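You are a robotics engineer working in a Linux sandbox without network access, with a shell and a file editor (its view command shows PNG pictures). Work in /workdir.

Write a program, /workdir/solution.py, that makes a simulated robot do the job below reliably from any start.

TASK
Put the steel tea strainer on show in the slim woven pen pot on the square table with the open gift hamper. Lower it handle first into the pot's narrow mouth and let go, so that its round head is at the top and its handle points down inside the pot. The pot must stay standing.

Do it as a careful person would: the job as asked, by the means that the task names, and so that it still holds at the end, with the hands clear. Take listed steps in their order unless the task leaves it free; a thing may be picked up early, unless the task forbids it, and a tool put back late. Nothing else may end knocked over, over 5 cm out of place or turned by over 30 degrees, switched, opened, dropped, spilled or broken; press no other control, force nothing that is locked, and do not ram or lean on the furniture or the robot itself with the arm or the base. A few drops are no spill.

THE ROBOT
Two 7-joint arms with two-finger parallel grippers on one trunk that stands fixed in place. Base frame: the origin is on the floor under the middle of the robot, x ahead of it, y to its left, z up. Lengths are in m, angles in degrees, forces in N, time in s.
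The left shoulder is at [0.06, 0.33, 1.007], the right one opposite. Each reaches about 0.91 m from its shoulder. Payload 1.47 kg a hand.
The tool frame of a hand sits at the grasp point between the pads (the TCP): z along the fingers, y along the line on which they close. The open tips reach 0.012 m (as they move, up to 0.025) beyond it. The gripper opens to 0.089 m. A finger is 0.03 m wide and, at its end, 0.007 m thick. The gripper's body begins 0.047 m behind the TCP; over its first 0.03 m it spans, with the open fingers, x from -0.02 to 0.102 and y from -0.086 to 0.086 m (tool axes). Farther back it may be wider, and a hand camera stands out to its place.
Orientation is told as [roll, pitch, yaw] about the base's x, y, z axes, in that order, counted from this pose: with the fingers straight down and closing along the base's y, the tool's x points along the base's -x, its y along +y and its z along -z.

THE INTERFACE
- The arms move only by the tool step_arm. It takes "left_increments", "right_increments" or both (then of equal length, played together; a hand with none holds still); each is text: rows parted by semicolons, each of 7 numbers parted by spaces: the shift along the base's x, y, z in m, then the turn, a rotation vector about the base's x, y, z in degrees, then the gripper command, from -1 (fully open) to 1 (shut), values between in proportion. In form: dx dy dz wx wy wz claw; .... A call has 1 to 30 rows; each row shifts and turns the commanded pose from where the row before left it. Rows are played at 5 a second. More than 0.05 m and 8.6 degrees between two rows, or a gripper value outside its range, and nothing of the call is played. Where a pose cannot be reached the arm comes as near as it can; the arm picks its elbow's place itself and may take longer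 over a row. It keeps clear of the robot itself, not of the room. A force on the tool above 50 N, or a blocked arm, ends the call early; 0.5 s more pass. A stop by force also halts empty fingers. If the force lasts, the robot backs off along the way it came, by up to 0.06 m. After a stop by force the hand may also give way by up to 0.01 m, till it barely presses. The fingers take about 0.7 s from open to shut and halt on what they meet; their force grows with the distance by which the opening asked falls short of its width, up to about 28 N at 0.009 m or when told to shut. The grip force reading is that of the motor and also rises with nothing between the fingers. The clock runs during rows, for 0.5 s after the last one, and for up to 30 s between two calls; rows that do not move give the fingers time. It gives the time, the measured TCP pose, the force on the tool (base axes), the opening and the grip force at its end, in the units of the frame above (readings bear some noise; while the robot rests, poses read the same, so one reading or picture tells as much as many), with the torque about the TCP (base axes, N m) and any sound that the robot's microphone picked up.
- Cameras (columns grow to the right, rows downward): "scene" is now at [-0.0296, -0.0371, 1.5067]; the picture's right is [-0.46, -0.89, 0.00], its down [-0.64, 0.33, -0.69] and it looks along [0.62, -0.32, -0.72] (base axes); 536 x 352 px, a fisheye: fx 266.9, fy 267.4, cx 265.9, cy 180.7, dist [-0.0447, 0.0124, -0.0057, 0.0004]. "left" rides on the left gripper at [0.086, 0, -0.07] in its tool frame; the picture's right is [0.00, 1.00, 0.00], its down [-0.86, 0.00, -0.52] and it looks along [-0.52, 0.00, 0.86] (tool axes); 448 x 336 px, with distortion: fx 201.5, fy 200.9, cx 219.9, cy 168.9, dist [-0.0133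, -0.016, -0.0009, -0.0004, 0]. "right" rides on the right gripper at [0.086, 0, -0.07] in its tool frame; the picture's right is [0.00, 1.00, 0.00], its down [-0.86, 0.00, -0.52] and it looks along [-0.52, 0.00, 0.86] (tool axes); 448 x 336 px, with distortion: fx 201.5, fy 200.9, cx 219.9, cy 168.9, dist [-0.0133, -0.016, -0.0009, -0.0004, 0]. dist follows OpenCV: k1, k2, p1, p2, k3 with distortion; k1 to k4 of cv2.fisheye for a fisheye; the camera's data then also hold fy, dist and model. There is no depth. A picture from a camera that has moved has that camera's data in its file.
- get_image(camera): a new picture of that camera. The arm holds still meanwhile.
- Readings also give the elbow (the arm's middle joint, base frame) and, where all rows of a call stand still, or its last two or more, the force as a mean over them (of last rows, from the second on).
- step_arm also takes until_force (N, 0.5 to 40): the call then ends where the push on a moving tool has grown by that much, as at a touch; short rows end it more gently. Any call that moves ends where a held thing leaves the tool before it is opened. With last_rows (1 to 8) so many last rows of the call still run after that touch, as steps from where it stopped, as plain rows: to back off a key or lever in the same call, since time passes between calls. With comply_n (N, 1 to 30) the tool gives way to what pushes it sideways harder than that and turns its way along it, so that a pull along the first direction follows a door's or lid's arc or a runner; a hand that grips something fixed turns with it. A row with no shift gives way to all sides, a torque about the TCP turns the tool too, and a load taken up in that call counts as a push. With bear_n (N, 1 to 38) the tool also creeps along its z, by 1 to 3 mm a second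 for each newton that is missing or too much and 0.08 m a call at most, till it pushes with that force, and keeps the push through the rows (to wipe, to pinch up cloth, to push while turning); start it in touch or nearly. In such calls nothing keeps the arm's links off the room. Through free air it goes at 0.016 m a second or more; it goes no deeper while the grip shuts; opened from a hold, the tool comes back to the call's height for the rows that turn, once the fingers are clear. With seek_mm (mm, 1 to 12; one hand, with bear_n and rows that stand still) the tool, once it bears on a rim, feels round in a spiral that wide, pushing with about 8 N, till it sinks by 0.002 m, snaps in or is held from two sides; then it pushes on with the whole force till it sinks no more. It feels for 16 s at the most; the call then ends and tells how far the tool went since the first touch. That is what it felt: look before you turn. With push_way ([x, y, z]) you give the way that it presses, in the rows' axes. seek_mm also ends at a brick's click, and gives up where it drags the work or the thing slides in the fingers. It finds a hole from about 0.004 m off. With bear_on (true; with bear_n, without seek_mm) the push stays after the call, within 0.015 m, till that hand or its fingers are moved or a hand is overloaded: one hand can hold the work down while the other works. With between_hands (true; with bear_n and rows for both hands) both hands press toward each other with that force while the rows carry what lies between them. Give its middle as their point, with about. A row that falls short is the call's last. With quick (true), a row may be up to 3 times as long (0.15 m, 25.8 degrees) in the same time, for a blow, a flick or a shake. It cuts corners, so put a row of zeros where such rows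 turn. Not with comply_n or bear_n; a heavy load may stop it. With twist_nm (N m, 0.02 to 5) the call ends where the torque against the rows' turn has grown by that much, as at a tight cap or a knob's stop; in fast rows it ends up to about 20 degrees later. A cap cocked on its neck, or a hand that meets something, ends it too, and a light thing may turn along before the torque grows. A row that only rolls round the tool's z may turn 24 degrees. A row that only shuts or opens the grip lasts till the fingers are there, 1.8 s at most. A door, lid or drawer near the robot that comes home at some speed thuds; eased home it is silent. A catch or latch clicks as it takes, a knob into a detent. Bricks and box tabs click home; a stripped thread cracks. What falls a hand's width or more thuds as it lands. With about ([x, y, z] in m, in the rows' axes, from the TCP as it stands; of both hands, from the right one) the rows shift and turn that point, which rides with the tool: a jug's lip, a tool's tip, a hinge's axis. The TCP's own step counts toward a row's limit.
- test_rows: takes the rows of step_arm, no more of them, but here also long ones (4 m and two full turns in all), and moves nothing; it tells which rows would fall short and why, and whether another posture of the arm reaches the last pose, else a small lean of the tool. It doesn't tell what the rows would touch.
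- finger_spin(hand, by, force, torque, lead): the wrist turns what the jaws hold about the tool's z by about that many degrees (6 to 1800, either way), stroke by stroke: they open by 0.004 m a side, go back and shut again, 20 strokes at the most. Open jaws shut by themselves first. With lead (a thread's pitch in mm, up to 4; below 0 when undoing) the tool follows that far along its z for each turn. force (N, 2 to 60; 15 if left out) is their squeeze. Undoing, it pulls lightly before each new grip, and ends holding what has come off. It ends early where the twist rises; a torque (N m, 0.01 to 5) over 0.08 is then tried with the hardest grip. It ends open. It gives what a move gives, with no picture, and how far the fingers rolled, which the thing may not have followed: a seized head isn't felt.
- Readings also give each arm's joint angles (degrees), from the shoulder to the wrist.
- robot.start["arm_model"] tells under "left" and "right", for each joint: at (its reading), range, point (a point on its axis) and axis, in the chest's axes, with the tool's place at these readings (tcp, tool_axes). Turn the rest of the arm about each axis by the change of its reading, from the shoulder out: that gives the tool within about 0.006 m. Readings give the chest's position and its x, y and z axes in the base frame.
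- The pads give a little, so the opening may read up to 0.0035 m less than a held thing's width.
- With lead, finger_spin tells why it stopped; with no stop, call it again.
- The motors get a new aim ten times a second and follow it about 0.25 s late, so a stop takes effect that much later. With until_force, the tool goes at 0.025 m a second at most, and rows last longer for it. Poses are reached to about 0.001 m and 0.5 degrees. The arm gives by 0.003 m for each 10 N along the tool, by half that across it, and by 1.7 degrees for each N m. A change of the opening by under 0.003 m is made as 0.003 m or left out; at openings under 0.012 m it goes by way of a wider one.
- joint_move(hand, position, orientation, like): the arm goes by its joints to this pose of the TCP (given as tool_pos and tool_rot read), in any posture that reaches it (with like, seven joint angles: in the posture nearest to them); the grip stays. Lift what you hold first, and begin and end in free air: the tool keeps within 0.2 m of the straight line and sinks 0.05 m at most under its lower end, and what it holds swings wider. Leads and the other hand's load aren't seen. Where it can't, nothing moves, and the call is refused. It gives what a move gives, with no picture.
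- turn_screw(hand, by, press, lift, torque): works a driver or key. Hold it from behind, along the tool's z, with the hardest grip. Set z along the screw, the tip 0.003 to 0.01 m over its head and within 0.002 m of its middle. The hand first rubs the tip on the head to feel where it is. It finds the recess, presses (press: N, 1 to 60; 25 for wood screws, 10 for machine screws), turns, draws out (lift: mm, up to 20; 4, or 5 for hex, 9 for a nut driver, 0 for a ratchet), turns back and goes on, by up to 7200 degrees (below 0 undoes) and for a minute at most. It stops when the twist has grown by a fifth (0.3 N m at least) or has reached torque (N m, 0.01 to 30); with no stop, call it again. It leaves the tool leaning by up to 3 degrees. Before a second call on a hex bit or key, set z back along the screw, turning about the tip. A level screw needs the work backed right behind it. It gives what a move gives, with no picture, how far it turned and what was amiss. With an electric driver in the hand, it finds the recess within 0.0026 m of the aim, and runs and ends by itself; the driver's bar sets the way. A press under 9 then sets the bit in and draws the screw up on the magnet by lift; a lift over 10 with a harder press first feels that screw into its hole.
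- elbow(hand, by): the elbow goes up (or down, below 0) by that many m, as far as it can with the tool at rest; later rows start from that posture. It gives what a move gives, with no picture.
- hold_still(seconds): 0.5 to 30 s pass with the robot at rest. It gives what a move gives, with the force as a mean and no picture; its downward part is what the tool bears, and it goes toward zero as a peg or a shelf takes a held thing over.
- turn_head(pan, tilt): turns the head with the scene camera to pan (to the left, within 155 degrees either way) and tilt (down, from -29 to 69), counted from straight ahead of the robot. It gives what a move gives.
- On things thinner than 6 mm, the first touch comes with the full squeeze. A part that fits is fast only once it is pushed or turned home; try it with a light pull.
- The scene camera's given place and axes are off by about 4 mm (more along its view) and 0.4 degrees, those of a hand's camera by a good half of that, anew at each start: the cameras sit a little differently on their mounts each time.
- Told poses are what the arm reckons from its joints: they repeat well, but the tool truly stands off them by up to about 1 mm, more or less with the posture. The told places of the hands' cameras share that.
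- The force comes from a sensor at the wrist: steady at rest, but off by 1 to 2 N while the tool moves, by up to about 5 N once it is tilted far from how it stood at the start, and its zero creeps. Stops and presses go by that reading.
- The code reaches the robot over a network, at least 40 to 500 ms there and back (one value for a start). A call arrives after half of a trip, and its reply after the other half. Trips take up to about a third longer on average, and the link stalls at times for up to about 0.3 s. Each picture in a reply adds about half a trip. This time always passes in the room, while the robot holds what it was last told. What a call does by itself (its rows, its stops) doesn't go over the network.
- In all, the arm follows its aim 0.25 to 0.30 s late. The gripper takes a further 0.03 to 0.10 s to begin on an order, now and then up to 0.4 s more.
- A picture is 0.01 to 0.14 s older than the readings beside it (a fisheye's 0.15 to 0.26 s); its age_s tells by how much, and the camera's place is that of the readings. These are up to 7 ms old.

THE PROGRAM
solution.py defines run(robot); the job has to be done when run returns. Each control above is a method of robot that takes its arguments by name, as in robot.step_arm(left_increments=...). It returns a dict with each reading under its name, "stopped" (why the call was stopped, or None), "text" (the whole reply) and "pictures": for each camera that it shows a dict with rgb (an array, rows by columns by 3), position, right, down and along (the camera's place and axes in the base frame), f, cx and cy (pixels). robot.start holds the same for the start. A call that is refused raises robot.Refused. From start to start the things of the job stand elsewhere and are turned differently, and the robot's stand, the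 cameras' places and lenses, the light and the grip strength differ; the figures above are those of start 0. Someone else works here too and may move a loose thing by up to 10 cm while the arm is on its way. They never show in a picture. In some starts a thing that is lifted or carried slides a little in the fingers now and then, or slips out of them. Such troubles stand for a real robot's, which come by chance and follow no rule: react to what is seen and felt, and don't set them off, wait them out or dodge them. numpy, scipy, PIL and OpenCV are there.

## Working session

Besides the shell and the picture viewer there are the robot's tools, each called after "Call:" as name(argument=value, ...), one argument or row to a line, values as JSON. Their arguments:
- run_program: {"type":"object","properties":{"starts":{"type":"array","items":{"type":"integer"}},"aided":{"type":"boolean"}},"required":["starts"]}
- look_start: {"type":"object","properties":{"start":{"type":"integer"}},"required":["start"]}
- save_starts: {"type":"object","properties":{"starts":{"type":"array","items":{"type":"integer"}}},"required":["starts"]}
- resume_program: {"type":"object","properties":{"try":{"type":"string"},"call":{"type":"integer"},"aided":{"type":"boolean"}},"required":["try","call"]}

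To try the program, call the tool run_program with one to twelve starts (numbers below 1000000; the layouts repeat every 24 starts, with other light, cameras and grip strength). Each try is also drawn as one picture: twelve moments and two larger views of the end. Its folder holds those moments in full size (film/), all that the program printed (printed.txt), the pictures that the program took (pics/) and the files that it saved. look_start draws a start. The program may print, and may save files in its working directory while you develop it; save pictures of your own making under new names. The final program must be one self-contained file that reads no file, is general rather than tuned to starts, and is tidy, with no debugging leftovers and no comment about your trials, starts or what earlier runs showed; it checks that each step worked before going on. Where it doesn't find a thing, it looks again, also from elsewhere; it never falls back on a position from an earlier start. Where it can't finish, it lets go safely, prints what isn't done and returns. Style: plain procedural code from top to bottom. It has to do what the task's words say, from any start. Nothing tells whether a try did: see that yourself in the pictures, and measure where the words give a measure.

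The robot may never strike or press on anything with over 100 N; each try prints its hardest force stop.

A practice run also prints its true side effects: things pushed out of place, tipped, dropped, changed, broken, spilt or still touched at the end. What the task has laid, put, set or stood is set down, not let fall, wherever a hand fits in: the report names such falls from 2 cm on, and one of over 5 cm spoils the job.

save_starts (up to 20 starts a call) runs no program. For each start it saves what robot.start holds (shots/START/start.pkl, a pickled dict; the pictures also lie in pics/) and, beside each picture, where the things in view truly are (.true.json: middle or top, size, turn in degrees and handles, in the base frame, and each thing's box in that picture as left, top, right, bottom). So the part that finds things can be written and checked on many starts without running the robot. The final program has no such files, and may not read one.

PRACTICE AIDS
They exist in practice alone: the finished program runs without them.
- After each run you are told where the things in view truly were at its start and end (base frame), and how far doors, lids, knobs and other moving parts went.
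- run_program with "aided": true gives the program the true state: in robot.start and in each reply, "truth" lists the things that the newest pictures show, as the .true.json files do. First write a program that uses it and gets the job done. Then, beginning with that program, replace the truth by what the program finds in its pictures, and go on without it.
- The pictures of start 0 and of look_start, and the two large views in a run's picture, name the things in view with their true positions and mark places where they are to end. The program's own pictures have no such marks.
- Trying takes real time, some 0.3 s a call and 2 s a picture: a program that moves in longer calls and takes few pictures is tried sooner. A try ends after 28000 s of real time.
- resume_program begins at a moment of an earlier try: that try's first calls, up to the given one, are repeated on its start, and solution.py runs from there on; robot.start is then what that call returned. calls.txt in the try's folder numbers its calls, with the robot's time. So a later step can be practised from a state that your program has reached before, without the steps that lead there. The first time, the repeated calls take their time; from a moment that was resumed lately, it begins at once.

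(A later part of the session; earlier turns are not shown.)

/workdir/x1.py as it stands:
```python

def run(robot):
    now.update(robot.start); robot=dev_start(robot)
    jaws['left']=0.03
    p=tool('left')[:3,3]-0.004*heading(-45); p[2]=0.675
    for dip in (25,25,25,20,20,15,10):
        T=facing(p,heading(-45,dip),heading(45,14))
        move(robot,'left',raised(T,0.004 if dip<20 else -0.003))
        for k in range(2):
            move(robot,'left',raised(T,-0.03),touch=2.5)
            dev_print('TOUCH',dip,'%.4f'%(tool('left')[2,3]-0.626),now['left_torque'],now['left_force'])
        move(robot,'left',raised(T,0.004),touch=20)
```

```bash
cd /workdir && wc -l main.py dev.py x1.py && cat main.py
```

```text
  611 main.py
   55 dev.py
   12 x1.py
  678 total
"""Stand the tea strainer, handle first, in the woven pen pot.

The left hand picks the strainer up by its handle and holds it upright. The right hand takes it
over by the ring, which leaves the whole handle free, and lowers it into the pot while the left
hand's camera watches from the side.

Poses are 4 x 4 matrices in the base frame, lengths in m, angles in degrees. The strainer's frame
sits in the middle of its ring, with x along the handle and z out of the bowl's open side.
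"""
import cv2
import numpy as np
from scipy.spatial.transform import Rotation

UP = np.array([0.0, 0.0, 1.0])
FINGERS_DOWN = np.diag([-1.0, 1.0, -1.0])
OPEN = 0.089
CLEAR_HEIGHT = 1.0

HANDLE_END = 0.139
HANDLE_GRIP = 0.055
RESTING_SLOPE = 14
POT_DEPTH = 0.122

CIRCLE = np.array([[np.cos(a), np.sin(a), 0] for a in np.radians(range(0, 360, 10))])
HEAD = np.vstack([CIRCLE * radius - UP * depth for radius, depth in
                  [(0.035, -0.005), (0.035, -0.001), (0.031, 0.012), (0.029, 0.022), (0.02, 0.03)]])
WIRES = np.array([[x, side * (0.0057 + 0.012 * x), 0] for x in np.arange(0.05, 0.16, 0.003) for side in (-1, 1)])
CELL = 0.003

now = {}
jaws = {'left': OPEN, 'right': OPEN}


class Setback(Exception):
    """A step did not work out; the job is taken up again from what the hands then hold."""


# ---------------------------------------------------------------- poses

def pose(position, axes=np.eye(3)):
    result = np.eye(4)
    result[:3, :3], result[:3, 3] = axes, position
    return result


def heading(azimuth, dip=0):
    azimuth, dip = np.radians([azimuth, dip])
    return np.array([np.cos(azimuth) * np.cos(dip), np.sin(azimuth) * np.cos(dip), -np.sin(dip)])


def azimuth_of(vector):
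    return np.degrees(np.arctan2(vector[1], vector[0]))


def facing(position, z, x=UP):
    """The pose whose z is given and whose x lies as near as it can to the given one."""
    y = np.cross(z, x)
    y = y / np.linalg.norm(y)
    return pose(position, np.column_stack([np.cross(y, z), y, z]))


def turned(axes, *angles):
    return pose([0, 0, 0], Rotation.from_euler(axes, np.squeeze(angles), degrees=True).as_matrix())


def backed(hand_pose, distance):
    return hand_pose @ pose([0, 0, -distance])


def raised(any_pose, height):
    return pose(UP * height) @ any_pose


def gap(start, goal):
    """The shift and the turn (a rotation vector) that lead from one pose to another."""
    turn = Rotation.from_matrix(goal[:3, :3] @ start[:3, :3].T).as_rotvec(degrees=True)
    return goal[:3, 3] - start[:3, 3], turn


def near(one, other, distance, angle):
    shift, turn = gap(one, other)
    return np.linalg.norm(shift) < distance and np.linalg.norm(turn) < angle


def transform(poses, points):
    return points @ np.swapaxes(poses[..., :3, :3], -1, -2) + poses[..., None, :3, 3]


# ---------------------------------------------------------------- arms

def tool(hand):
    axes = Rotation.from_euler('xyz', now[hand + '_tool_rot'], degrees=True).as_matrix()
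    return pose(now[hand + '_tool_pos'], axes @ FINGERS_DOWN)


def play(robot, hand, steps, **options):
    claw = 1 - 2 * jaws[hand] / OPEN
    rows = ';'.join(' '.join('%.5f' % value for value in [*step, claw]) for step in steps)
    now.update(robot.step_arm(**{hand + '_increments': rows}, **options))
    dev_move(hand)  # DEV


def move(robot, hand, goal, touch=None):
    """Go straight to the goal. With touch (N) a contact may end the move; tells if it arrived."""
    for _ in range(2):
        shift, turn = gap(tool(hand), goal)
        stride = 0.003 if touch else 0.025
        rows = int(min(29, 1 + max(np.linalg.norm(shift) / stride, np.linalg.norm(turn) / 6)))
        steps = [np.r_[shift, turn] / rows] * rows + [np.zeros(6)]
        play(robot, hand, steps, **({'until_force': touch} if touch else {}))
        arrived = near(tool(hand), goal, 0.003, 3)
        if arrived or now['stopped']:
            break
    if not arrived and not touch:
        raise Setback('the %s hand fell short (%s)' % (hand, now['stopped'] or 'out of reach'))
    return arrived


def set_jaws(robot, hand, width):
    jaws[hand] = width
    play(robot, hand, [np.zeros(6)] * 2)


def holds(hand):
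    """Whether the left hand has the handle, or the right hand the ring."""
    least, most = (0.0015, 0.008) if hand == 'left' else (0.057, 0.073)
    return jaws[hand] == 0 and least < now[hand + '_opening'] < most


def check_hold(hand):
    if not holds(hand):
        raise Setback('the %s hand does not hold the strainer' % hand)


def arm_at(model, angles):
    """The tool's pose, and each joint's axis and place, at these joint angles."""
    link, axes, places = pose(now['chest position'], np.transpose(now['chest axes'])), [], []
    turns = np.array(model['axis']) * (angles - model['at'])[:, None]
    turns = Rotation.from_rotvec(turns, degrees=True).as_matrix()
    for axis, point, turn in zip(model['axis'], model['point'], turns):
        axes.append(link[:3, :3] @ axis)
        places.append(link[:3, :3] @ point + link[:3, 3])
        link = link @ pose(point - turn @ point, turn)
    return link @ pose(model['tcp'], np.transpose(model['tool_axes'])), np.array(axes), np.array(places)


def rehearse(model, angles, route):
    """Follow a route on the arm's model: the last joint angles and the least room left to a joint."""
    low, high = np.transpose(model['range'])
    low[1] = -15  # with the upper arm upright, the shoulder may swing either way
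    room = np.inf
    for goal in route:
        shift, turn = gap(arm_at(model, angles)[0], goal)
        steps = int(1 + max(np.linalg.norm(shift) / 0.02, np.linalg.norm(turn) / 5))
        for steps_left in [*range(steps, 0, -1), 1, 1]:
            here, axes, places = arm_at(model, angles)
            shift, turn = gap(here, goal)
            error = np.r_[shift, 0.3 * np.radians(turn)] / steps_left
            jacobian = np.vstack([np.cross(axes, here[:3, 3] - places).T, 0.3 * axes.T])
            damped = jacobian @ jacobian.T + 1e-4 * np.eye(6)
            angles = angles + np.degrees(jacobian.T @ np.linalg.solve(damped, error))
            elbow_out = abs(places[3, 1] - places[0, 1])
            room = min(room, *(angles - low), *(high - angles), 200 * (0.3 - elbow_out))
        if np.linalg.norm(error) > 0.002:
            room = -np.inf
    return angles, room


def take_posture(robot, hand, route):
    """Go to the route's first pose in a posture from which the joints can follow all of it."""
    model, present = now['arm_model'][hand], np.array(now[hand + '_joint angles'])
    seeds = [np.array([-swing, 40.0, swing, 100, wrist, 30, -wrist])
             for swing in (-30, 0, 30, 60) for wrist in (-90, -45, 0, 45, 90)]
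    choices = []
    for seed in [present] + seeds:
        angles = rehearse(model, seed, route[:1])[0]
        room = rehearse(model, angles, route)[1]
        choices.append((min(room, 30) - 0.03 * np.abs(angles - present).max(), room, angles))
    rotation = Rotation.from_matrix(route[0][:3, :3] @ FINGERS_DOWN).as_euler('xyz', degrees=True)
    for _, room, angles in sorted(choices, key=lambda choice: -choice[0]):
        dev_print('posture', hand, np.round(room), np.round(angles))  # DEV
        if room < 2:
            continue
        try:
            if np.abs(angles - present).max() > 2:
                now.update(robot.joint_move(hand=hand, position=route[0][:3, 3].tolist(),
                                            orientation=rotation.tolist(), like=angles.tolist()))
                dev_move(hand)  # DEV
            return
        except robot.Refused:
            dev_print('REFUSED')  # DEV
            continue
    raise Setback('the %s arm cannot reach all that it has to' % hand)


def within_reach(hand, goal):
    """Whether the arm gets to this pose with some length to spare."""
    model = now['arm_model'][hand]
    return rehearse(model, np.array([0.0, 40, 0, 100, 0, 30, 0]), [backed(goal, -0.03)])[1] > -np.inf


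# ---------------------------------------------------------------- pictures

def look(robot, hand):
    """A picture from a hand's camera, as log brightness, log green/red and log blue/red."""
    picture = robot.get_image(camera=hand)['pictures'][hand]
    lens = np.array([[picture['f'], 0, picture['cx']], [0, picture['fy'], picture['cy']], [0, 0, 1]])
    rgb = cv2.undistort(np.float32(picture['rgb']), lens, np.array(picture['dist'], float))
    rgb = cv2.GaussianBlur(rgb, (0, 0), 0.6)
    red, green, blue = cv2.split(np.log(rgb + 8))
    colour = np.dstack([(red + green + blue) / 3, green - red, blue - red])
    return {'eye': np.array(picture['position']), 'focal': picture['f'], 'rgb': rgb, 'colour': colour,
            'matrix': lens @ np.array([picture['right'], picture['down'], picture['along']]),
            'pale': blue - red, 'steel': colour @ np.float32([-0.5, 2, 0.6])}


def carried(view, hand_pose):
    """The view in the frame of a hand that stood at this pose."""
    eye = transform(np.linalg.inv(hand_pose), view['eye'][None])[0]
    return {**view, 'eye': eye, 'matrix': view['matrix'] @ hand_pose[:3, :3]}


def changes(view, background):
    """The view with thin things marked as steel that differ from a picture taken from the same place."""
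    difference = np.uint8(np.clip(128 + 80 * np.log((view['rgb'] + 20) / (background['rgb'] + 20)), 0, 255))
    thin = np.float32(difference) - cv2.medianBlur(difference, 15)
    return {**view, 'steel': np.linalg.norm(thin, axis=2) / 200}


def pixels(view, points):
    scaled = np.float32((points - view['eye']) @ view['matrix'].T)
    return scaled[..., :2] / np.maximum(scaled[..., 2:], 1e-3)


def read(image, places):
    return cv2.remap(image, places, None, cv2.INTER_LINEAR, borderValue=(np.nan,) * 4)


def ramp(value, zero, one):
    return np.clip((value - zero) / (one - zero), 0, 1)


def around(image, inner, outer):
    """For each cell of a top view, the mean over a ring round it."""
    reach = int(outer / CELL) + 1
    radius = np.hypot(*np.mgrid[-reach:reach + 1, -reach:reach + 1]) * CELL
    kernel = np.float32((radius >= inner) & (radius <= outer))
    return cv2.filter2D(image, -1, kernel / kernel.sum())


def like_bowl(light, green, blue):
    """A grey disc, neither black nor white, on a warm ground."""
    grey = ramp(blue, -0.7, -0.35) * ramp(green, 0.1, 0) * ramp(light, 3.3, 3.8) * ramp(light, 5.1, 4.85)
    return around(grey, 0, 0.031) * ramp(around(ramp(blue, -0.4, -0.6), 0.038, 0.048), 0.3, 0.9)


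def like_mouth(light, green, blue):
    """A narrow, lit ring of wicker round a darker hollow of wicker."""
    wicker = ramp(np.abs(green - 0.47 * blue), 0.15, 0.07) * ramp(np.abs(blue + 0.83), 0.4, 0.25)
    lit = wicker * ramp(light, 3.6, 4.2)
    hollow = ramp(around(light, 0.031, 0.037) - around(light, 0, 0.025), 0, 0.8)
    hollow *= ramp(around(wicker, 0, 0.025), 0.2, 0.7)
    return around(lit, 0.031, 0.037) * hollow * (1 - 0.5 * around(lit, 0.042, 0.05))


def search(views, likeness, middle, span, layer=0.008):
    """The point within span of the middle that all views show most like the thing, and how like."""
    xs, ys, zs = (np.arange(centre - half, centre + half, step)
                  for centre, half, step in zip(middle, span, (CELL, CELL, layer)))
    best = (-1, None)
    for z in zs:
        plane = np.stack(np.broadcast_arrays(xs[:, None], ys, z), -1)
        total = count = 0
        for view in views:
            top_view = read(view['colour'], pixels(view, plane))
            inside = cv2.erode(np.uint8(np.isfinite(top_view[..., 0])), np.ones((21, 21)))
            total = total + inside * likeness(*cv2.split(np.nan_to_num(top_view)))
            count = count + inside
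        score = total / np.maximum(count, 0.7 * len(views))
        if score.max() > best[0]:
            best = (score.max(), plane.reshape(-1, 3)[score.argmax()])
    return best


def head_match(view, poses):
    """How much greyer the picture is just inside the head's outline than outside, for each pose."""
    outward = np.float32(CIRCLE[:, :2])
    points = pixels(view, transform(poses, HEAD))
    corners = np.take_along_axis(points, (points @ outward.T).argmax(1)[..., None], 1)
    sides = np.roll(corners, -1, 1) - corners
    normals = (outward + np.roll(outward, -1, 0)) / 2
    step = np.float32(max(1.5, 0.0015 * view['focal'] / np.linalg.norm(poses[0, :3, 3] - view['eye'])))
    contrast = 0
    for share in (0.17, 0.5, 0.83):
        edge = corners + share * sides + normals
        drop = read(view['pale'], edge - step * normals) - read(view['pale'], edge + step * normals)
        contrast = contrast + np.nan_to_num(np.tanh(drop / 0.3)) / 3
    lengths = np.linalg.norm(sides, axis=2) + 1e-6
    return (contrast * lengths).sum(1) / lengths.sum(1)


def handle_match(view, poses):
    """How well the handle's wires stand out from both flanks, and stop at its end, for each pose."""
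    points = transform(poses, WIRES)
    rays = points - view['eye']
    outward = np.cross(rays, poses[:, None, :3, 0])
    outward *= np.sign((outward * poses[:, None, :3, 1]).sum(2) * WIRES[:, 1])[..., None]
    width = np.maximum(0.003, 2.4 * np.linalg.norm(rays, axis=2, keepdims=True) / view['focal'])
    outward *= width / np.linalg.norm(outward, axis=2, keepdims=True)
    wires, flanks = (read(view['steel'], pixels(view, places)) for places in (points, points + outward))
    ridge = np.nan_to_num(np.tanh((wires - np.maximum(flanks[:, ::2], flanks[:, 1::2]).repeat(2, 1)) / 0.05))
    on_handle = WIRES[:, 0] < HANDLE_END
    return (ridge[:, on_handle].sum(1) - ridge[:, ~on_handle].clip(0).sum(1)) / on_handle.sum()


def fit(heads, handles, starts, spread, pivot=np.eye(4), rounds=8):
    """The strainer's pose that best matches these views of its head and of its handle.

    Poses are tried round each of the starts; spread gives their shifts and turns in the pivot's frame.
    """
    random, spread, results = np.random.default_rng(0), np.array(spread), []
    for start in starts:
        best, width = np.zeros(6), np.ones(6)
        for _ in range(rounds):
            tries = np.vstack([best, best + width * random.standard_normal((299, 6))])
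            moves = np.tile(np.eye(4), (len(tries), 1, 1))
            moves[:, :3, 3] = (tries * spread)[:, :3]
            moves[:, :3, :3] = Rotation.from_rotvec((tries * spread)[:, 3:], degrees=True).as_matrix()
            poses = start @ pivot @ moves @ np.linalg.inv(pivot)
            matches = [head_match(view, poses) for view in heads] + [handle_match(view, poses) for view in handles]
            scores = np.mean(matches, axis=0) - 0.004 * (tries ** 2).sum(1)
            order = np.argsort(-scores)[:20]
            best, width = tries[order[0]], 0.3 * width + 0.7 * tries[order].std(0)
        results.append((scores[order[0]], poses[order[0]]))
    return max(results, key=lambda result: result[0])[1]


def match(heads, handles, strainer):
    """The mean match of the head and that of the handle at one pose."""
    return [np.mean([measure(view, strainer[None])[0] for view in views] or [0])
            for measure, views in ((head_match, heads), (handle_match, handles))]


def unmoved(view, before, mouth):
    """Whether two pictures from one place show the weave of the pot's wall in the same spot."""
    toward = azimuth_of(view['eye'] - mouth)
    wall = np.array([[mouth + 0.036 * heading(toward + side) - UP * depth for side in range(-60, 61, 4)]
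                     for depth in np.arange(0.01, 0.1, 0.002)])
    weaves = [np.nan_to_num(read(each['colour'], pixels(view, wall))[..., 0]) for each in (view, before)]
    one, other = ((weave - cv2.blur(weave, (7, 7))).ravel() for weave in weaves)
    dev_print('  weave %.2f' % np.corrcoef(one, other)[0, 1])  # DEV
    return np.corrcoef(one, other)[0, 1] > 0.5


# ---------------------------------------------------------------- the steps

def lookout(hand, forward=0.0, outward=0.0):
    """A pose high over the space in front of the robot, with the camera looking down on it."""
    side = 1 if hand == 'left' else -1
    return facing([0.62 + forward, side * (0.2 + outward), CLEAR_HEIGHT], heading(-20 * side, 50))


def survey(robot):
    """Find the lying strainer and the pot's mouth, from more places if the first ones don't do."""
    for hand in jaws:
        take_posture(robot, hand, [lookout(hand)])
        if jaws[hand] < OPEN:
            set_jaws(robot, hand, OPEN)
    level = turned('y', -RESTING_SLOPE)
    for places in ([(0, 0), (0, 0.07), (0.07, 0.03)], [(0.1, -0.05), (0.1, 0.1), (0.03, -0.05)],
                   [(-0.05, 0.15), (0.05, 0.2), (-0.05, 0.05)]):
        views = []
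        for place in places:
            for hand in jaws:
                move(robot, hand, lookout(hand, *place))
                views.append(look(robot, hand))
        mouth_match, mouth = search(views, like_mouth, [0.72, 0, 0.76], [0.35, 0.5, 0.1])
        bowl_match, bowl = search(views, like_bowl, [0.72, 0, mouth[2] - 0.09], [0.35, 0.5, 0.025])
        guesses = [pose(bowl) @ turned('ZY', yaw, RESTING_SLOPE) for yaw in range(0, 360, 20)]
        strainer = fit(views, views, guesses, [0.003, 0.003, 0.004, 0, 0, 8], level, rounds=5)
        strainer = fit(views, views, [strainer], [0.004, 0.004, 0.005, 0, 0, 4], level)
        dev_pot('survey %.2f' % mouth_match, mouth)  # DEV
        dev_fit('survey %.2f' % bowl_match, strainer, match(views, views, strainer))  # DEV
        if mouth_match > 0.35 and bowl_match > 0.5 and match(views, views, strainer)[1] > 0.1:
            return strainer, mouth
    raise Setback('the strainer or the pot is not to be seen')


def pick_route(strainer):
    """The left hand's way to the handle: two places to look from, then in low from the side."""
    across = azimuth_of(strainer[:3, 0]) - 90
    spot = (strainer @ [HANDLE_GRIP, 0, 0, 1])[:3]
    steep, slanted = (facing(spot, heading(across, dip), heading(across + 90)) for dip in (55, 40))
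    grasp = facing((strainer @ [HANDLE_GRIP, 0, 0.0125, 1])[:3], heading(across, 25), strainer[:3, 0])
    beside = pose(-0.03 * heading(across)) @ grasp
    return [backed(steep, 0.15), backed(slanted, 0.085), raised(beside, 0.01), beside, grasp]


def handle_hold():
    """How the strainer lies in the left hand once the pads have turned its handle flat."""
    return facing([0, 0, 0.008], np.array([0, 1, 0]), [1, 0, 0.12]) @ pose([-HANDLE_GRIP, 0, 0])


def ring_grasp(strainer, dip=33):
    """The right hand's pose across the ring, from behind the bowl and with the handle hanging free."""
    along, out = strainer[:3, 0], strainer[:3, 2]
    fingers = along * np.sin(np.radians(dip)) + out * np.cos(np.radians(dip))
    return backed(facing(strainer[:3, 3], fingers, -along), 0.006)


def upright(position, azimuth):
    return facing(position, heading(azimuth), -UP)


def meeting_place(strainer):
    """Where the strainer changes hands: upright over its own place, as far as the right arm reaches."""
    meeting = upright(strainer[:3, 3] + 0.2 * UP, 45)
    for _ in range(15):
        if within_reach('right', ring_grasp(meeting)):
            break
        meeting = backed(meeting, 0.01)
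    return meeting


def watch_pose(mouth):
    """Where the left hand's camera sees the pot's mouth and the space above it."""
    return facing(mouth - 0.19 * heading(-43) + 0.15 * UP, heading(-55, 20), heading(35))


def pot_side(mouth):
    """The azimuth from which the right hand comes to the pot."""
    shoulder = arm_at(now['arm_model']['right'], np.zeros(7))[2][0]
    return azimuth_of(mouth - shoulder)


def waiting_place(mouth):
    """Where the strainer hangs short of the pot, so that both cameras see the mouth."""
    side = pot_side(mouth)
    return upright(mouth - 0.12 * heading(side) + (HANDLE_END + 0.075) * UP, side + 30)


def prepare(robot, strainer, mouth, meeting):
    """Give both arms a posture from which they can go through the whole job."""
    route, offer = pick_route(strainer), meeting @ np.linalg.inv(handle_hold())
    route += [raised(route[-1], 0.06), offer, backed(offer, 0.08), raised(backed(offer, 0.08), 0.08)]
    take_posture(robot, 'left', [lookout('left')] + route + [watch_pose(mouth)])
    over = upright(mouth, pot_side(mouth))
    stations = [meeting, raised(meeting, 0.1), waiting_place(mouth), raised(over, 0.17), raised(over, 0.02)]
    route = [backed(ring_grasp(meeting, 15), 0.09)] + [ring_grasp(station) for station in stations]
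    take_posture(robot, 'right', [lookout('right')] + route)


def pick_up(robot, strainer):
    """Take the handle with the left hand, making sure at each stop that it still lies there."""
    level, close_views = turned('y', -RESTING_SLOPE), []
    for stop in range(3):
        if stop == 2:
            set_jaws(robot, 'left', 0.03)
        move(robot, 'left', pick_route(strainer)[stop])
        close, far = look(robot, 'left'), look(robot, 'right')
        fresh = fit([far], [close], [strainer], [0.004, 0.004, 0.002, 0, 0, 2], level)
        head, handle = match([far], [close], fresh)
        dev_fit('stop %d' % stop, fresh, (head, handle))  # DEV
        if head < 0.3 or handle < -0.1 or not near(fresh, strainer, 0.012, 8):
            raise Setback('the strainer is not where it was')
        close_views.append(close)
        strainer = fit(close_views[:2] + [far], close_views, [fresh], [0.003, 0.003, 0.003, 0, 0, 2], level)
        dev_fit('  all', strainer, match(close_views[:2], close_views, strainer))  # DEV
    above, beside, grasp = pick_route(strainer)[2:]
    move(robot, 'left', above)
    move(robot, 'left', raised(beside, -0.009), touch=2.5)
    ground = max(tool('left')[2, 3] + 0.0015 - beside[2, 3], -0.004)
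    dev_print('ground %.4f' % ground)  # DEV
    move(robot, 'left', raised(beside, ground))
    move(robot, 'left', raised(grasp, ground), touch=4)
    dev_hold('left', 'before')  # DEV
    set_jaws(robot, 'left', 0)
    check_hold('left')
    move(robot, 'left', raised(tool('left'), 0.06))
    check_hold('left')
    dev_hold('left', 'lifted')  # DEV


def measure_offer(views, strainer, swings):
    """Where the strainer is in the left hand, in which it may have slid or swung by one of these angles."""
    check_hold('left')
    grip = pose([HANDLE_GRIP, 0, 0])
    guesses = [strainer @ grip @ turned('z', swing) @ np.linalg.inv(grip) for swing in swings]
    strainer = fit(views, [], guesses, [0.006, 0.002, 0.002, 0, 0, 7], grip)
    dev_fit('offer', strainer, [match([v], [], strainer)[0] for v in views])  # DEV
    if match(views[-1:], [], strainer)[0] < 0.35:
        raise Setback('the strainer is not to be seen in the left hand')
    return strainer


def hand_over(robot, meeting):
    """Hold the strainer upright with the left hand and take it by the ring with the right."""
    offer = meeting @ np.linalg.inv(handle_hold())
    move(robot, 'left', offer)
    move(robot, 'right', backed(ring_grasp(meeting, 15), 0.09))
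    strainer = measure_offer([look(robot, 'right')], tool('left') @ handle_hold(), range(-80, 81, 20))
    hold = np.linalg.inv(tool('left')) @ strainer
    lean = gap(strainer, meeting)[1] @ meeting[:3, 2]
    dev_print('lean %.0f' % lean)  # DEV
    if abs(lean) > 55:
        raise Setback('the strainer has swung round in the left hand')
    if abs(lean) > 12:
        move(robot, 'left', meeting @ turned('z', -0.6 * lean) @ np.linalg.inv(hold))
    for distance in (0.06, 0.03, 0):
        strainer = tool('left') @ hold
        if not move(robot, 'right', backed(ring_grasp(strainer), distance), touch=5 if distance < 0.05 else None):
            raise Setback('the right hand met something on its way to the ring')
        hold = np.linalg.inv(tool('left')) @ measure_offer([look(robot, 'right')], strainer, [0])
    move(robot, 'right', ring_grasp(tool('left') @ hold), touch=5)
    set_jaws(robot, 'right', 0)
    check_hold('right')
    set_jaws(robot, 'left', 0.04)
    check_hold('right')
    move(robot, 'left', backed(tool('left'), 0.08))
    move(robot, 'right', raised(tool('right'), 0.1))


def measure_hold(robot, hold, side_views):
    """How the strainer sits in the right hand, from its own camera and the left one's side views."""
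    check_hold('right')
    own = [carried(look(robot, 'right'), tool('right'))]
    guesses = [hold @ turned('y', pitch) for pitch in range(-24, 25, 8)]
    hold = fit(own, side_views, guesses, [0.003, 0.001, 0.003, 3, 4, 4], rounds=7)
    dev_fit('hold', tool('right') @ hold, match(own, [], hold)[:1] + [match([], [v], hold)[1] for v in side_views])  # DEV
    if match([], side_views[-1:], hold)[1] < 0.15:
        raise Setback('the handle is not to be seen below the right hand')
    return hold


def lower_into_pot(robot, mouth):
    """Bring the handle over the mouth, lower it to the pot's floor and let go. Gives the mouth."""
    hold = np.linalg.inv(ring_grasp(np.eye(4)))
    move(robot, 'right', waiting_place(mouth) @ np.linalg.inv(hold))
    check_hold('right')
    move(robot, 'left', raised(tool('left'), max(0, mouth[2] + 0.16 - tool('left')[2, 3])))
    jaws['left'] = OPEN
    move(robot, 'left', watch_pose(mouth))
    first, first_pose = look(robot, 'left'), tool('right')
    mouth_match, mouth = search([first, look(robot, 'right')], like_mouth, mouth, [0.17, 0.17, 0.012], 0.003)
    dev_pot('close %.2f' % mouth_match, mouth)  # DEV
    if mouth_match < 0.25:
        raise Setback('the pot is not to be seen')
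    over = upright(mouth, pot_side(mouth))
    for tip_height in (0.05, 0.025, 0.012, -0.03):
        goal = raised(over, HANDLE_END + tip_height) @ np.linalg.inv(hold)
        if not move(robot, 'right', goal, touch=3 if tip_height < 0.02 else None):
            raise Setback('the handle met something at the mouth')
        view = look(robot, 'left')
        if not unmoved(view, first, mouth):
            raise Setback('the pot is not where it was')
        side_views = [carried(changes(first, view), first_pose), carried(changes(view, first), tool('right'))]
        measured = measure_hold(robot, hold, side_views)
        hold = measured if tip_height > 0 else hold
    goal = raised(over, HANDLE_END - POT_DEPTH) @ np.linalg.inv(hold)
    move(robot, 'right', raised(goal, -0.012), touch=2)
    if not near(tool('right'), goal, 0.016, 5):
        raise Setback('the handle does not go down into the pot')
    move(robot, 'right', raised(tool('right'), 0.002))
    dev_fit('down', tool('right') @ hold, [], robot)  # DEV
    set_jaws(robot, 'right', 0.085)
    move(robot, 'right', raised(backed(tool('right'), 0.1), 0.02))
    return mouth


def stands_in_pot(robot, mouth):
    """Whether both cameras show the strainer's head on top of the standing pot."""
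    views = [look(robot, hand) for hand in jaws]
    standing = upright(mouth + (HANDLE_END - POT_DEPTH) * UP, pot_side(mouth))
    strainer = fit(views, [], [standing], [0.004, 0.008, 0.008, 20, 8, 8], pose([HANDLE_END, 0, 0]), rounds=10)
    dev_fit('end', strainer, [match([v], [], strainer)[0] for v in views])  # DEV
    return match(views, [], strainer)[0] > 0.25


def withdraw(robot):
    """Bring both hands up and clear, an empty one backing out first."""
    for hand in sorted(jaws, key=holds):
        if not holds(hand):
            set_jaws(robot, hand, max(jaws[hand], 0.036 if hand == 'left' else 0.085))
            if tool(hand)[2, 3] < CLEAR_HEIGHT - 0.05:
                move(robot, hand, backed(tool(hand), 0.07), touch=15)
        move(robot, hand, raised(tool(hand), max(0, CLEAR_HEIGHT - 0.04 - tool(hand)[2, 3])), touch=15)


def run(robot):
    now.update(robot.start)
    robot = dev_start(robot)  # DEV
    for _ in range(6):
        try:
            if not holds('left') and not holds('right'):
                strainer, mouth = survey(robot)
                meeting = meeting_place(strainer)
                prepare(robot, strainer, mouth, meeting)
                pick_up(robot, strainer)
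            if not holds('right'):
                hand_over(robot, meeting)
            mouth = lower_into_pot(robot, mouth)
            if not stands_in_pot(robot, mouth):
                raise Setback('the strainer is not to be seen in the pot')
            withdraw(robot)
            print('The strainer stands in the pen pot.')
            return
        except Setback as setback:
            print('Setback:', setback)
            dev_print('SETBACK', setback)  # DEV
            withdraw(robot)
    print('Not done: the strainer is not in the pen pot.')
```

```bash
cd /workdir && cat dev.py && echo ------- && cat x1.py && echo ------ && cat ev.py && ls runs | tail -10
```

```text
# ---- dev
import pickle, builtins, types
from scipy.optimize import least_squares
Rot=Rotation
DEV={'log':[],'T':{}}
def dev_print(*a):
    with open('log.txt','a') as f: builtins.print(*a,file=f)
def dev_move(hand):
    dev_print(' ',hand[0],now['time_s'],now[hand+'_tool_pos'],np.round(now[hand+'_joint angles']).astype(int).tolist(),now[hand+'_opening'],now[hand+'_force'],(now['stopped'] or '')[:90])
    DEV['T'].update({t['name']:t for t in now.get('truth',[])})
def dev_start(robot):
    def get_image(camera):
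        x=robot.get_image(camera=camera); DEV['T'].update({t['name']:t for t in x.get('truth',[])})
        DEV['log'].append(dict(tag='',cam=camera,pic=x['pictures'][camera],truth=x.get('truth',[]),left=tool('left'),right=tool('right'),lo=now['left_opening'],ro=now['right_opening'],t=now['time_s']))
        pickle.dump(DEV['log'],open('log.pkl','wb'))
        return x
    return types.SimpleNamespace(get_image=get_image,step_arm=robot.step_arm,joint_move=robot.joint_move,Refused=robot.Refused,start=robot.start,test_rows=robot.test_rows)
def dev_tag(tag,**kw):
    for e in DEV['log']:
        if not e['tag']: e['tag']=tag; e.update(kw)
    pickle.dump(DEV['log'],open('log.pkl','wb'))
def dev_pot(tag,m):
    dev_tag('pot '+tag,mouth=m); t=DEV['T'].get('woven pen pot')
    dev_print('POT',tag,np.round(m,3),'err',np.round((m-[*t['centre'][:2],0.745])*1000,1) if t else '')
def dev_fit(tag,T,sc,robot=None):
    dev_tag(tag,fit=T); t=DEV['T'].get('tea strainer'); e=''
    if t:
        H,F=true_pose(t,T[:3,:3]); e='err ring %s tip %s'%tuple(np.round(F.T@x*1000).astype(int) for x in (T[:3,3]-H,T[:3,3]+.139*T[:3,0]-H-.139*F[:,0]))
        if robot: e+=' foot %s'%t['foot_top_z']
    dev_print('FIT',tag,np.round(T[:3,3],3),np.round(T[:3,0],2),' '.join('%.2f'%s for s in sc),e)
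OBJ=np.array([[-np.cos(np.radians(14)),0,-np.sin(np.radians(14))],[0,-1,0],[-np.sin(np.radians(14)),0,np.cos(np.radians(14))]]).T
def true_pose(t,guess=None):
    """ring centre and frame (h, s, n) from a truth record"""
    c=np.array(t['centre']); hd=np.array(t['handles'][0])-c
    def res(w):
        R=Rot.from_rotvec(w).as_matrix()
        r=list((R@[-0.0405,0,-0.0098]-hd)/0.0006)
        r.append((np.degrees(np.arccos(np.clip(R[2,2],-1,1)))-t['tilt'])/0.5)
        r.append((np.abs(R[2])@t['size']-np.ptp(t['foot_top_z']))/0.001)
        a=np.radians(t['yaw']); r.append((R[1,0]*np.cos(a)-R[0,0]*np.sin(a))/0.008 if abs(R[2,0])<0.9 else 0)
        if guess is not None: r+=list(Rot.from_matrix(R@OBJ@guess.T).as_rotvec()/0.5)
        return r
    inits=[Rot.from_matrix(guess@OBJ.T).as_rotvec()] if guess is not None else []
    inits+=[Rot.from_euler('xz',[a,t['yaw']],degrees=True).as_rotvec() for a in (5,70,-70,170)]
    best=min((least_squares(res,w) for w in inits),key=lambda s:s.cost)
    R=Rot.from_rotvec(best.x).as_matrix()
    return c+R@[0.045,0,0.011],R@OBJ
def dev_hold(hand,tag):
    t=DEV['T'].get('tea strainer')
    if not t: return
    g=(tool(hand)@handle_hold())[:3,:3] if tag!='before' else None
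    rel=np.linalg.inv(tool(hand))@pose(*true_pose(t,g)); k=-rel[0,3]/rel[0,0]
    dev_print('HOLD',tag,np.round(np.r_[k,(rel[:3,3]+k*rel[:3,0])[1:]],4),'%.2f'%rel[2,0],now[hand+'_opening'])
-------

def run(robot):
    now.update(robot.start); robot=dev_start(robot)
    jaws['left']=0.03
    p=tool('left')[:3,3]-0.004*heading(-45); p[2]=0.675
    for dip in (25,25,25,20,20,15,10):
        T=facing(p,heading(-45,dip),heading(45,14))
        move(robot,'left',raised(T,0.004 if dip<20 else -0.003))
        for k in range(2):
            move(robot,'left',raised(T,-0.03),touch=2.5)
            dev_print('TOUCH',dip,'%.4f'%(tool('left')[2,3]-0.626),now['left_torque'],now['left_force'])
        move(robot,'left',raised(T,0.004),touch=20)
------
import pickle,glob,sys,types,numpy as np,cv2
import solution as S
from lib import grid
def load(pat):
    for r in sorted(glob.glob('runs/'+pat)):
        L=pickle.load(open(r+'/log.pkl','rb')); T={}
        for e in L:
            T={**T,**{t['name']:t for t in e.get('truth',[])}}; e['T']=T
        yield r[5:],L
def view(e):
    return S.look(types.SimpleNamespace(get_image=lambda camera:{'pictures':{camera:e['pic']}}),e['cam'])
def true(e,guess=None):
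    H,F=S.true_pose(e['T']['tea strainer'],e['fit'][:3,:3] if guess is None and 'fit' in e else guess); return S.pose(H,F)
MODEL=np.vstack([S.CIRCLE*0.035,S.WIRES[S.WIRES[:,0]<.139][::3],S.HEAD[108:144:3]])
def show(e,poses=(),size=(430,330),zoom=True,text='',v=None,img=None,gamma=0.75):
    v=v or view(e); p=e['pic']; K=np.array([[p['f'],0,p['cx']],[0,p['fy'],p['cy']],[0,0,1]])
    im=cv2.undistort(np.ascontiguousarray(p['rgb'][:,:,::-1]),K,np.array(p['dist'],float)) if img is None else img
    uvs=[S.pixels(v,S.transform(T,MODEL)) for T in poses]
    if zoom and uvs:
        lo,hi=uvs[0].min(0)-15,uvs[0].max(0)+15; k=min(size[0]/(hi-lo)[0],size[1]/(hi-lo)[1]); c=(lo+hi)/2
    else: k=min(size[0]/448,size[1]/336); c=np.array([224,168])
    M=np.array([[k,0,size[0]/2-k*c[0]],[0,k,size[1]/2-k*c[1]]],float); im=cv2.warpAffine(im,M,size,flags=cv2.INTER_CUBIC)
    im=(255*(im/255.)**gamma).astype(np.uint8)
    for uv,col in zip(uvs,[(0,255,0),(255,0,255),(255,255,0)]):
        for q in uv*k+M[:,2]: cv2.circle(im,(int(q[0]),int(q[1])),1,col,-1)
    cv2.putText(im,'%s %s %s'%(e['tag'],e['cam'],text),(3,12),0,0.45,(0,255,255),1); return im
012_start10
013_start10
014_start21
015_start21
016_start21
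017_start10
017_start11
017_start21
017_start8
018_start11
```

Call:
resume_program(
  try="017_start10",
  call=54,
  aided=true,
)

```text
start 10: the program ran to its end; ended at 131 s after 29 calls; force stops 0; side effects: show mat is still touched; picture: runs/019_start10/film.png
truly, at the start (base frame, m): tea strainer middle [0.636, 0.07, 0.65], turned -135.0 degrees; woven pen pot middle [0.67, -0.129, 0.683], turned -54.0 degrees; agarbatti stick middle [0.576, -0.053, 0.712], turned -135.0 degrees; incense box middle [0.735, -0.206, 0.737], turned -143.0 degrees; snack jar middle [0.828, 0.125, 0.717], turned -170.0 degrees; snack jar middle [0.814, 0.048, 0.718], turned -162.0 degrees; oval woven mat middle [0.626, 0.035, 0.623], turned -135.0 degrees; incense box middle [0.882, 0.024, 0.756], turned -115.0 degrees; snack jar middle [0.892, 0.091, 0.736], turned -178.0 degrees; incense holder middle [0.57, -0.059, 0.641], turned -135.0 degrees; snack jar middle [0.797, -0.078, 0.726], turned -146.0 degrees; spice jar middle [0.853, -0.032, 0.725], turned -154.0 degrees; hamper insert middle [0.84, 0.012, 0.654], turned -102.0 degrees
truly, at the end (base frame, m): tea strainer middle [0.662, 0.042, 0.65], turned -135.0 degrees; woven pen pot middle [0.67, -0.129, 0.683], turned -54.0 degrees; oval woven mat middle [0.63, 0.03, 0.623], turned -137.0 degrees; agarbatti stick middle [0.576, -0.055, 0.712], turned -137.0 degrees; incense holder middle [0.57, -0.062, 0.641], turned -137.0 degrees; snack jar middle [0.814, 0.048, 0.718], turned -162.0 degrees; snack jar middle [0.828, 0.125, 0.717], turned -170.0 degrees; hamper insert middle [0.84, 0.012, 0.654], turned -102.0 degrees; snack jar middle [0.797, -0.078, 0.726], turned -146.0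 degrees; display table middle [0.777, -0.032, 0.31], turned -135.0 degrees; hamper box middle [0.866, 0.007, 0.672], turned -102.0 degrees; spice jar middle [0.853, -0.032, 0.725], turned -154.0 degrees; snack jar middle [0.892, 0.091, 0.736], turned -178.0 degrees; incense box middle [0.882, 0.024, 0.756], turned -115.0 degrees; incense box middle [0.735, -0.206, 0.737], turned -143.0 degrees; hamper lid middle [0.955, -0.012, 0.763], turned -102.0 degrees
```

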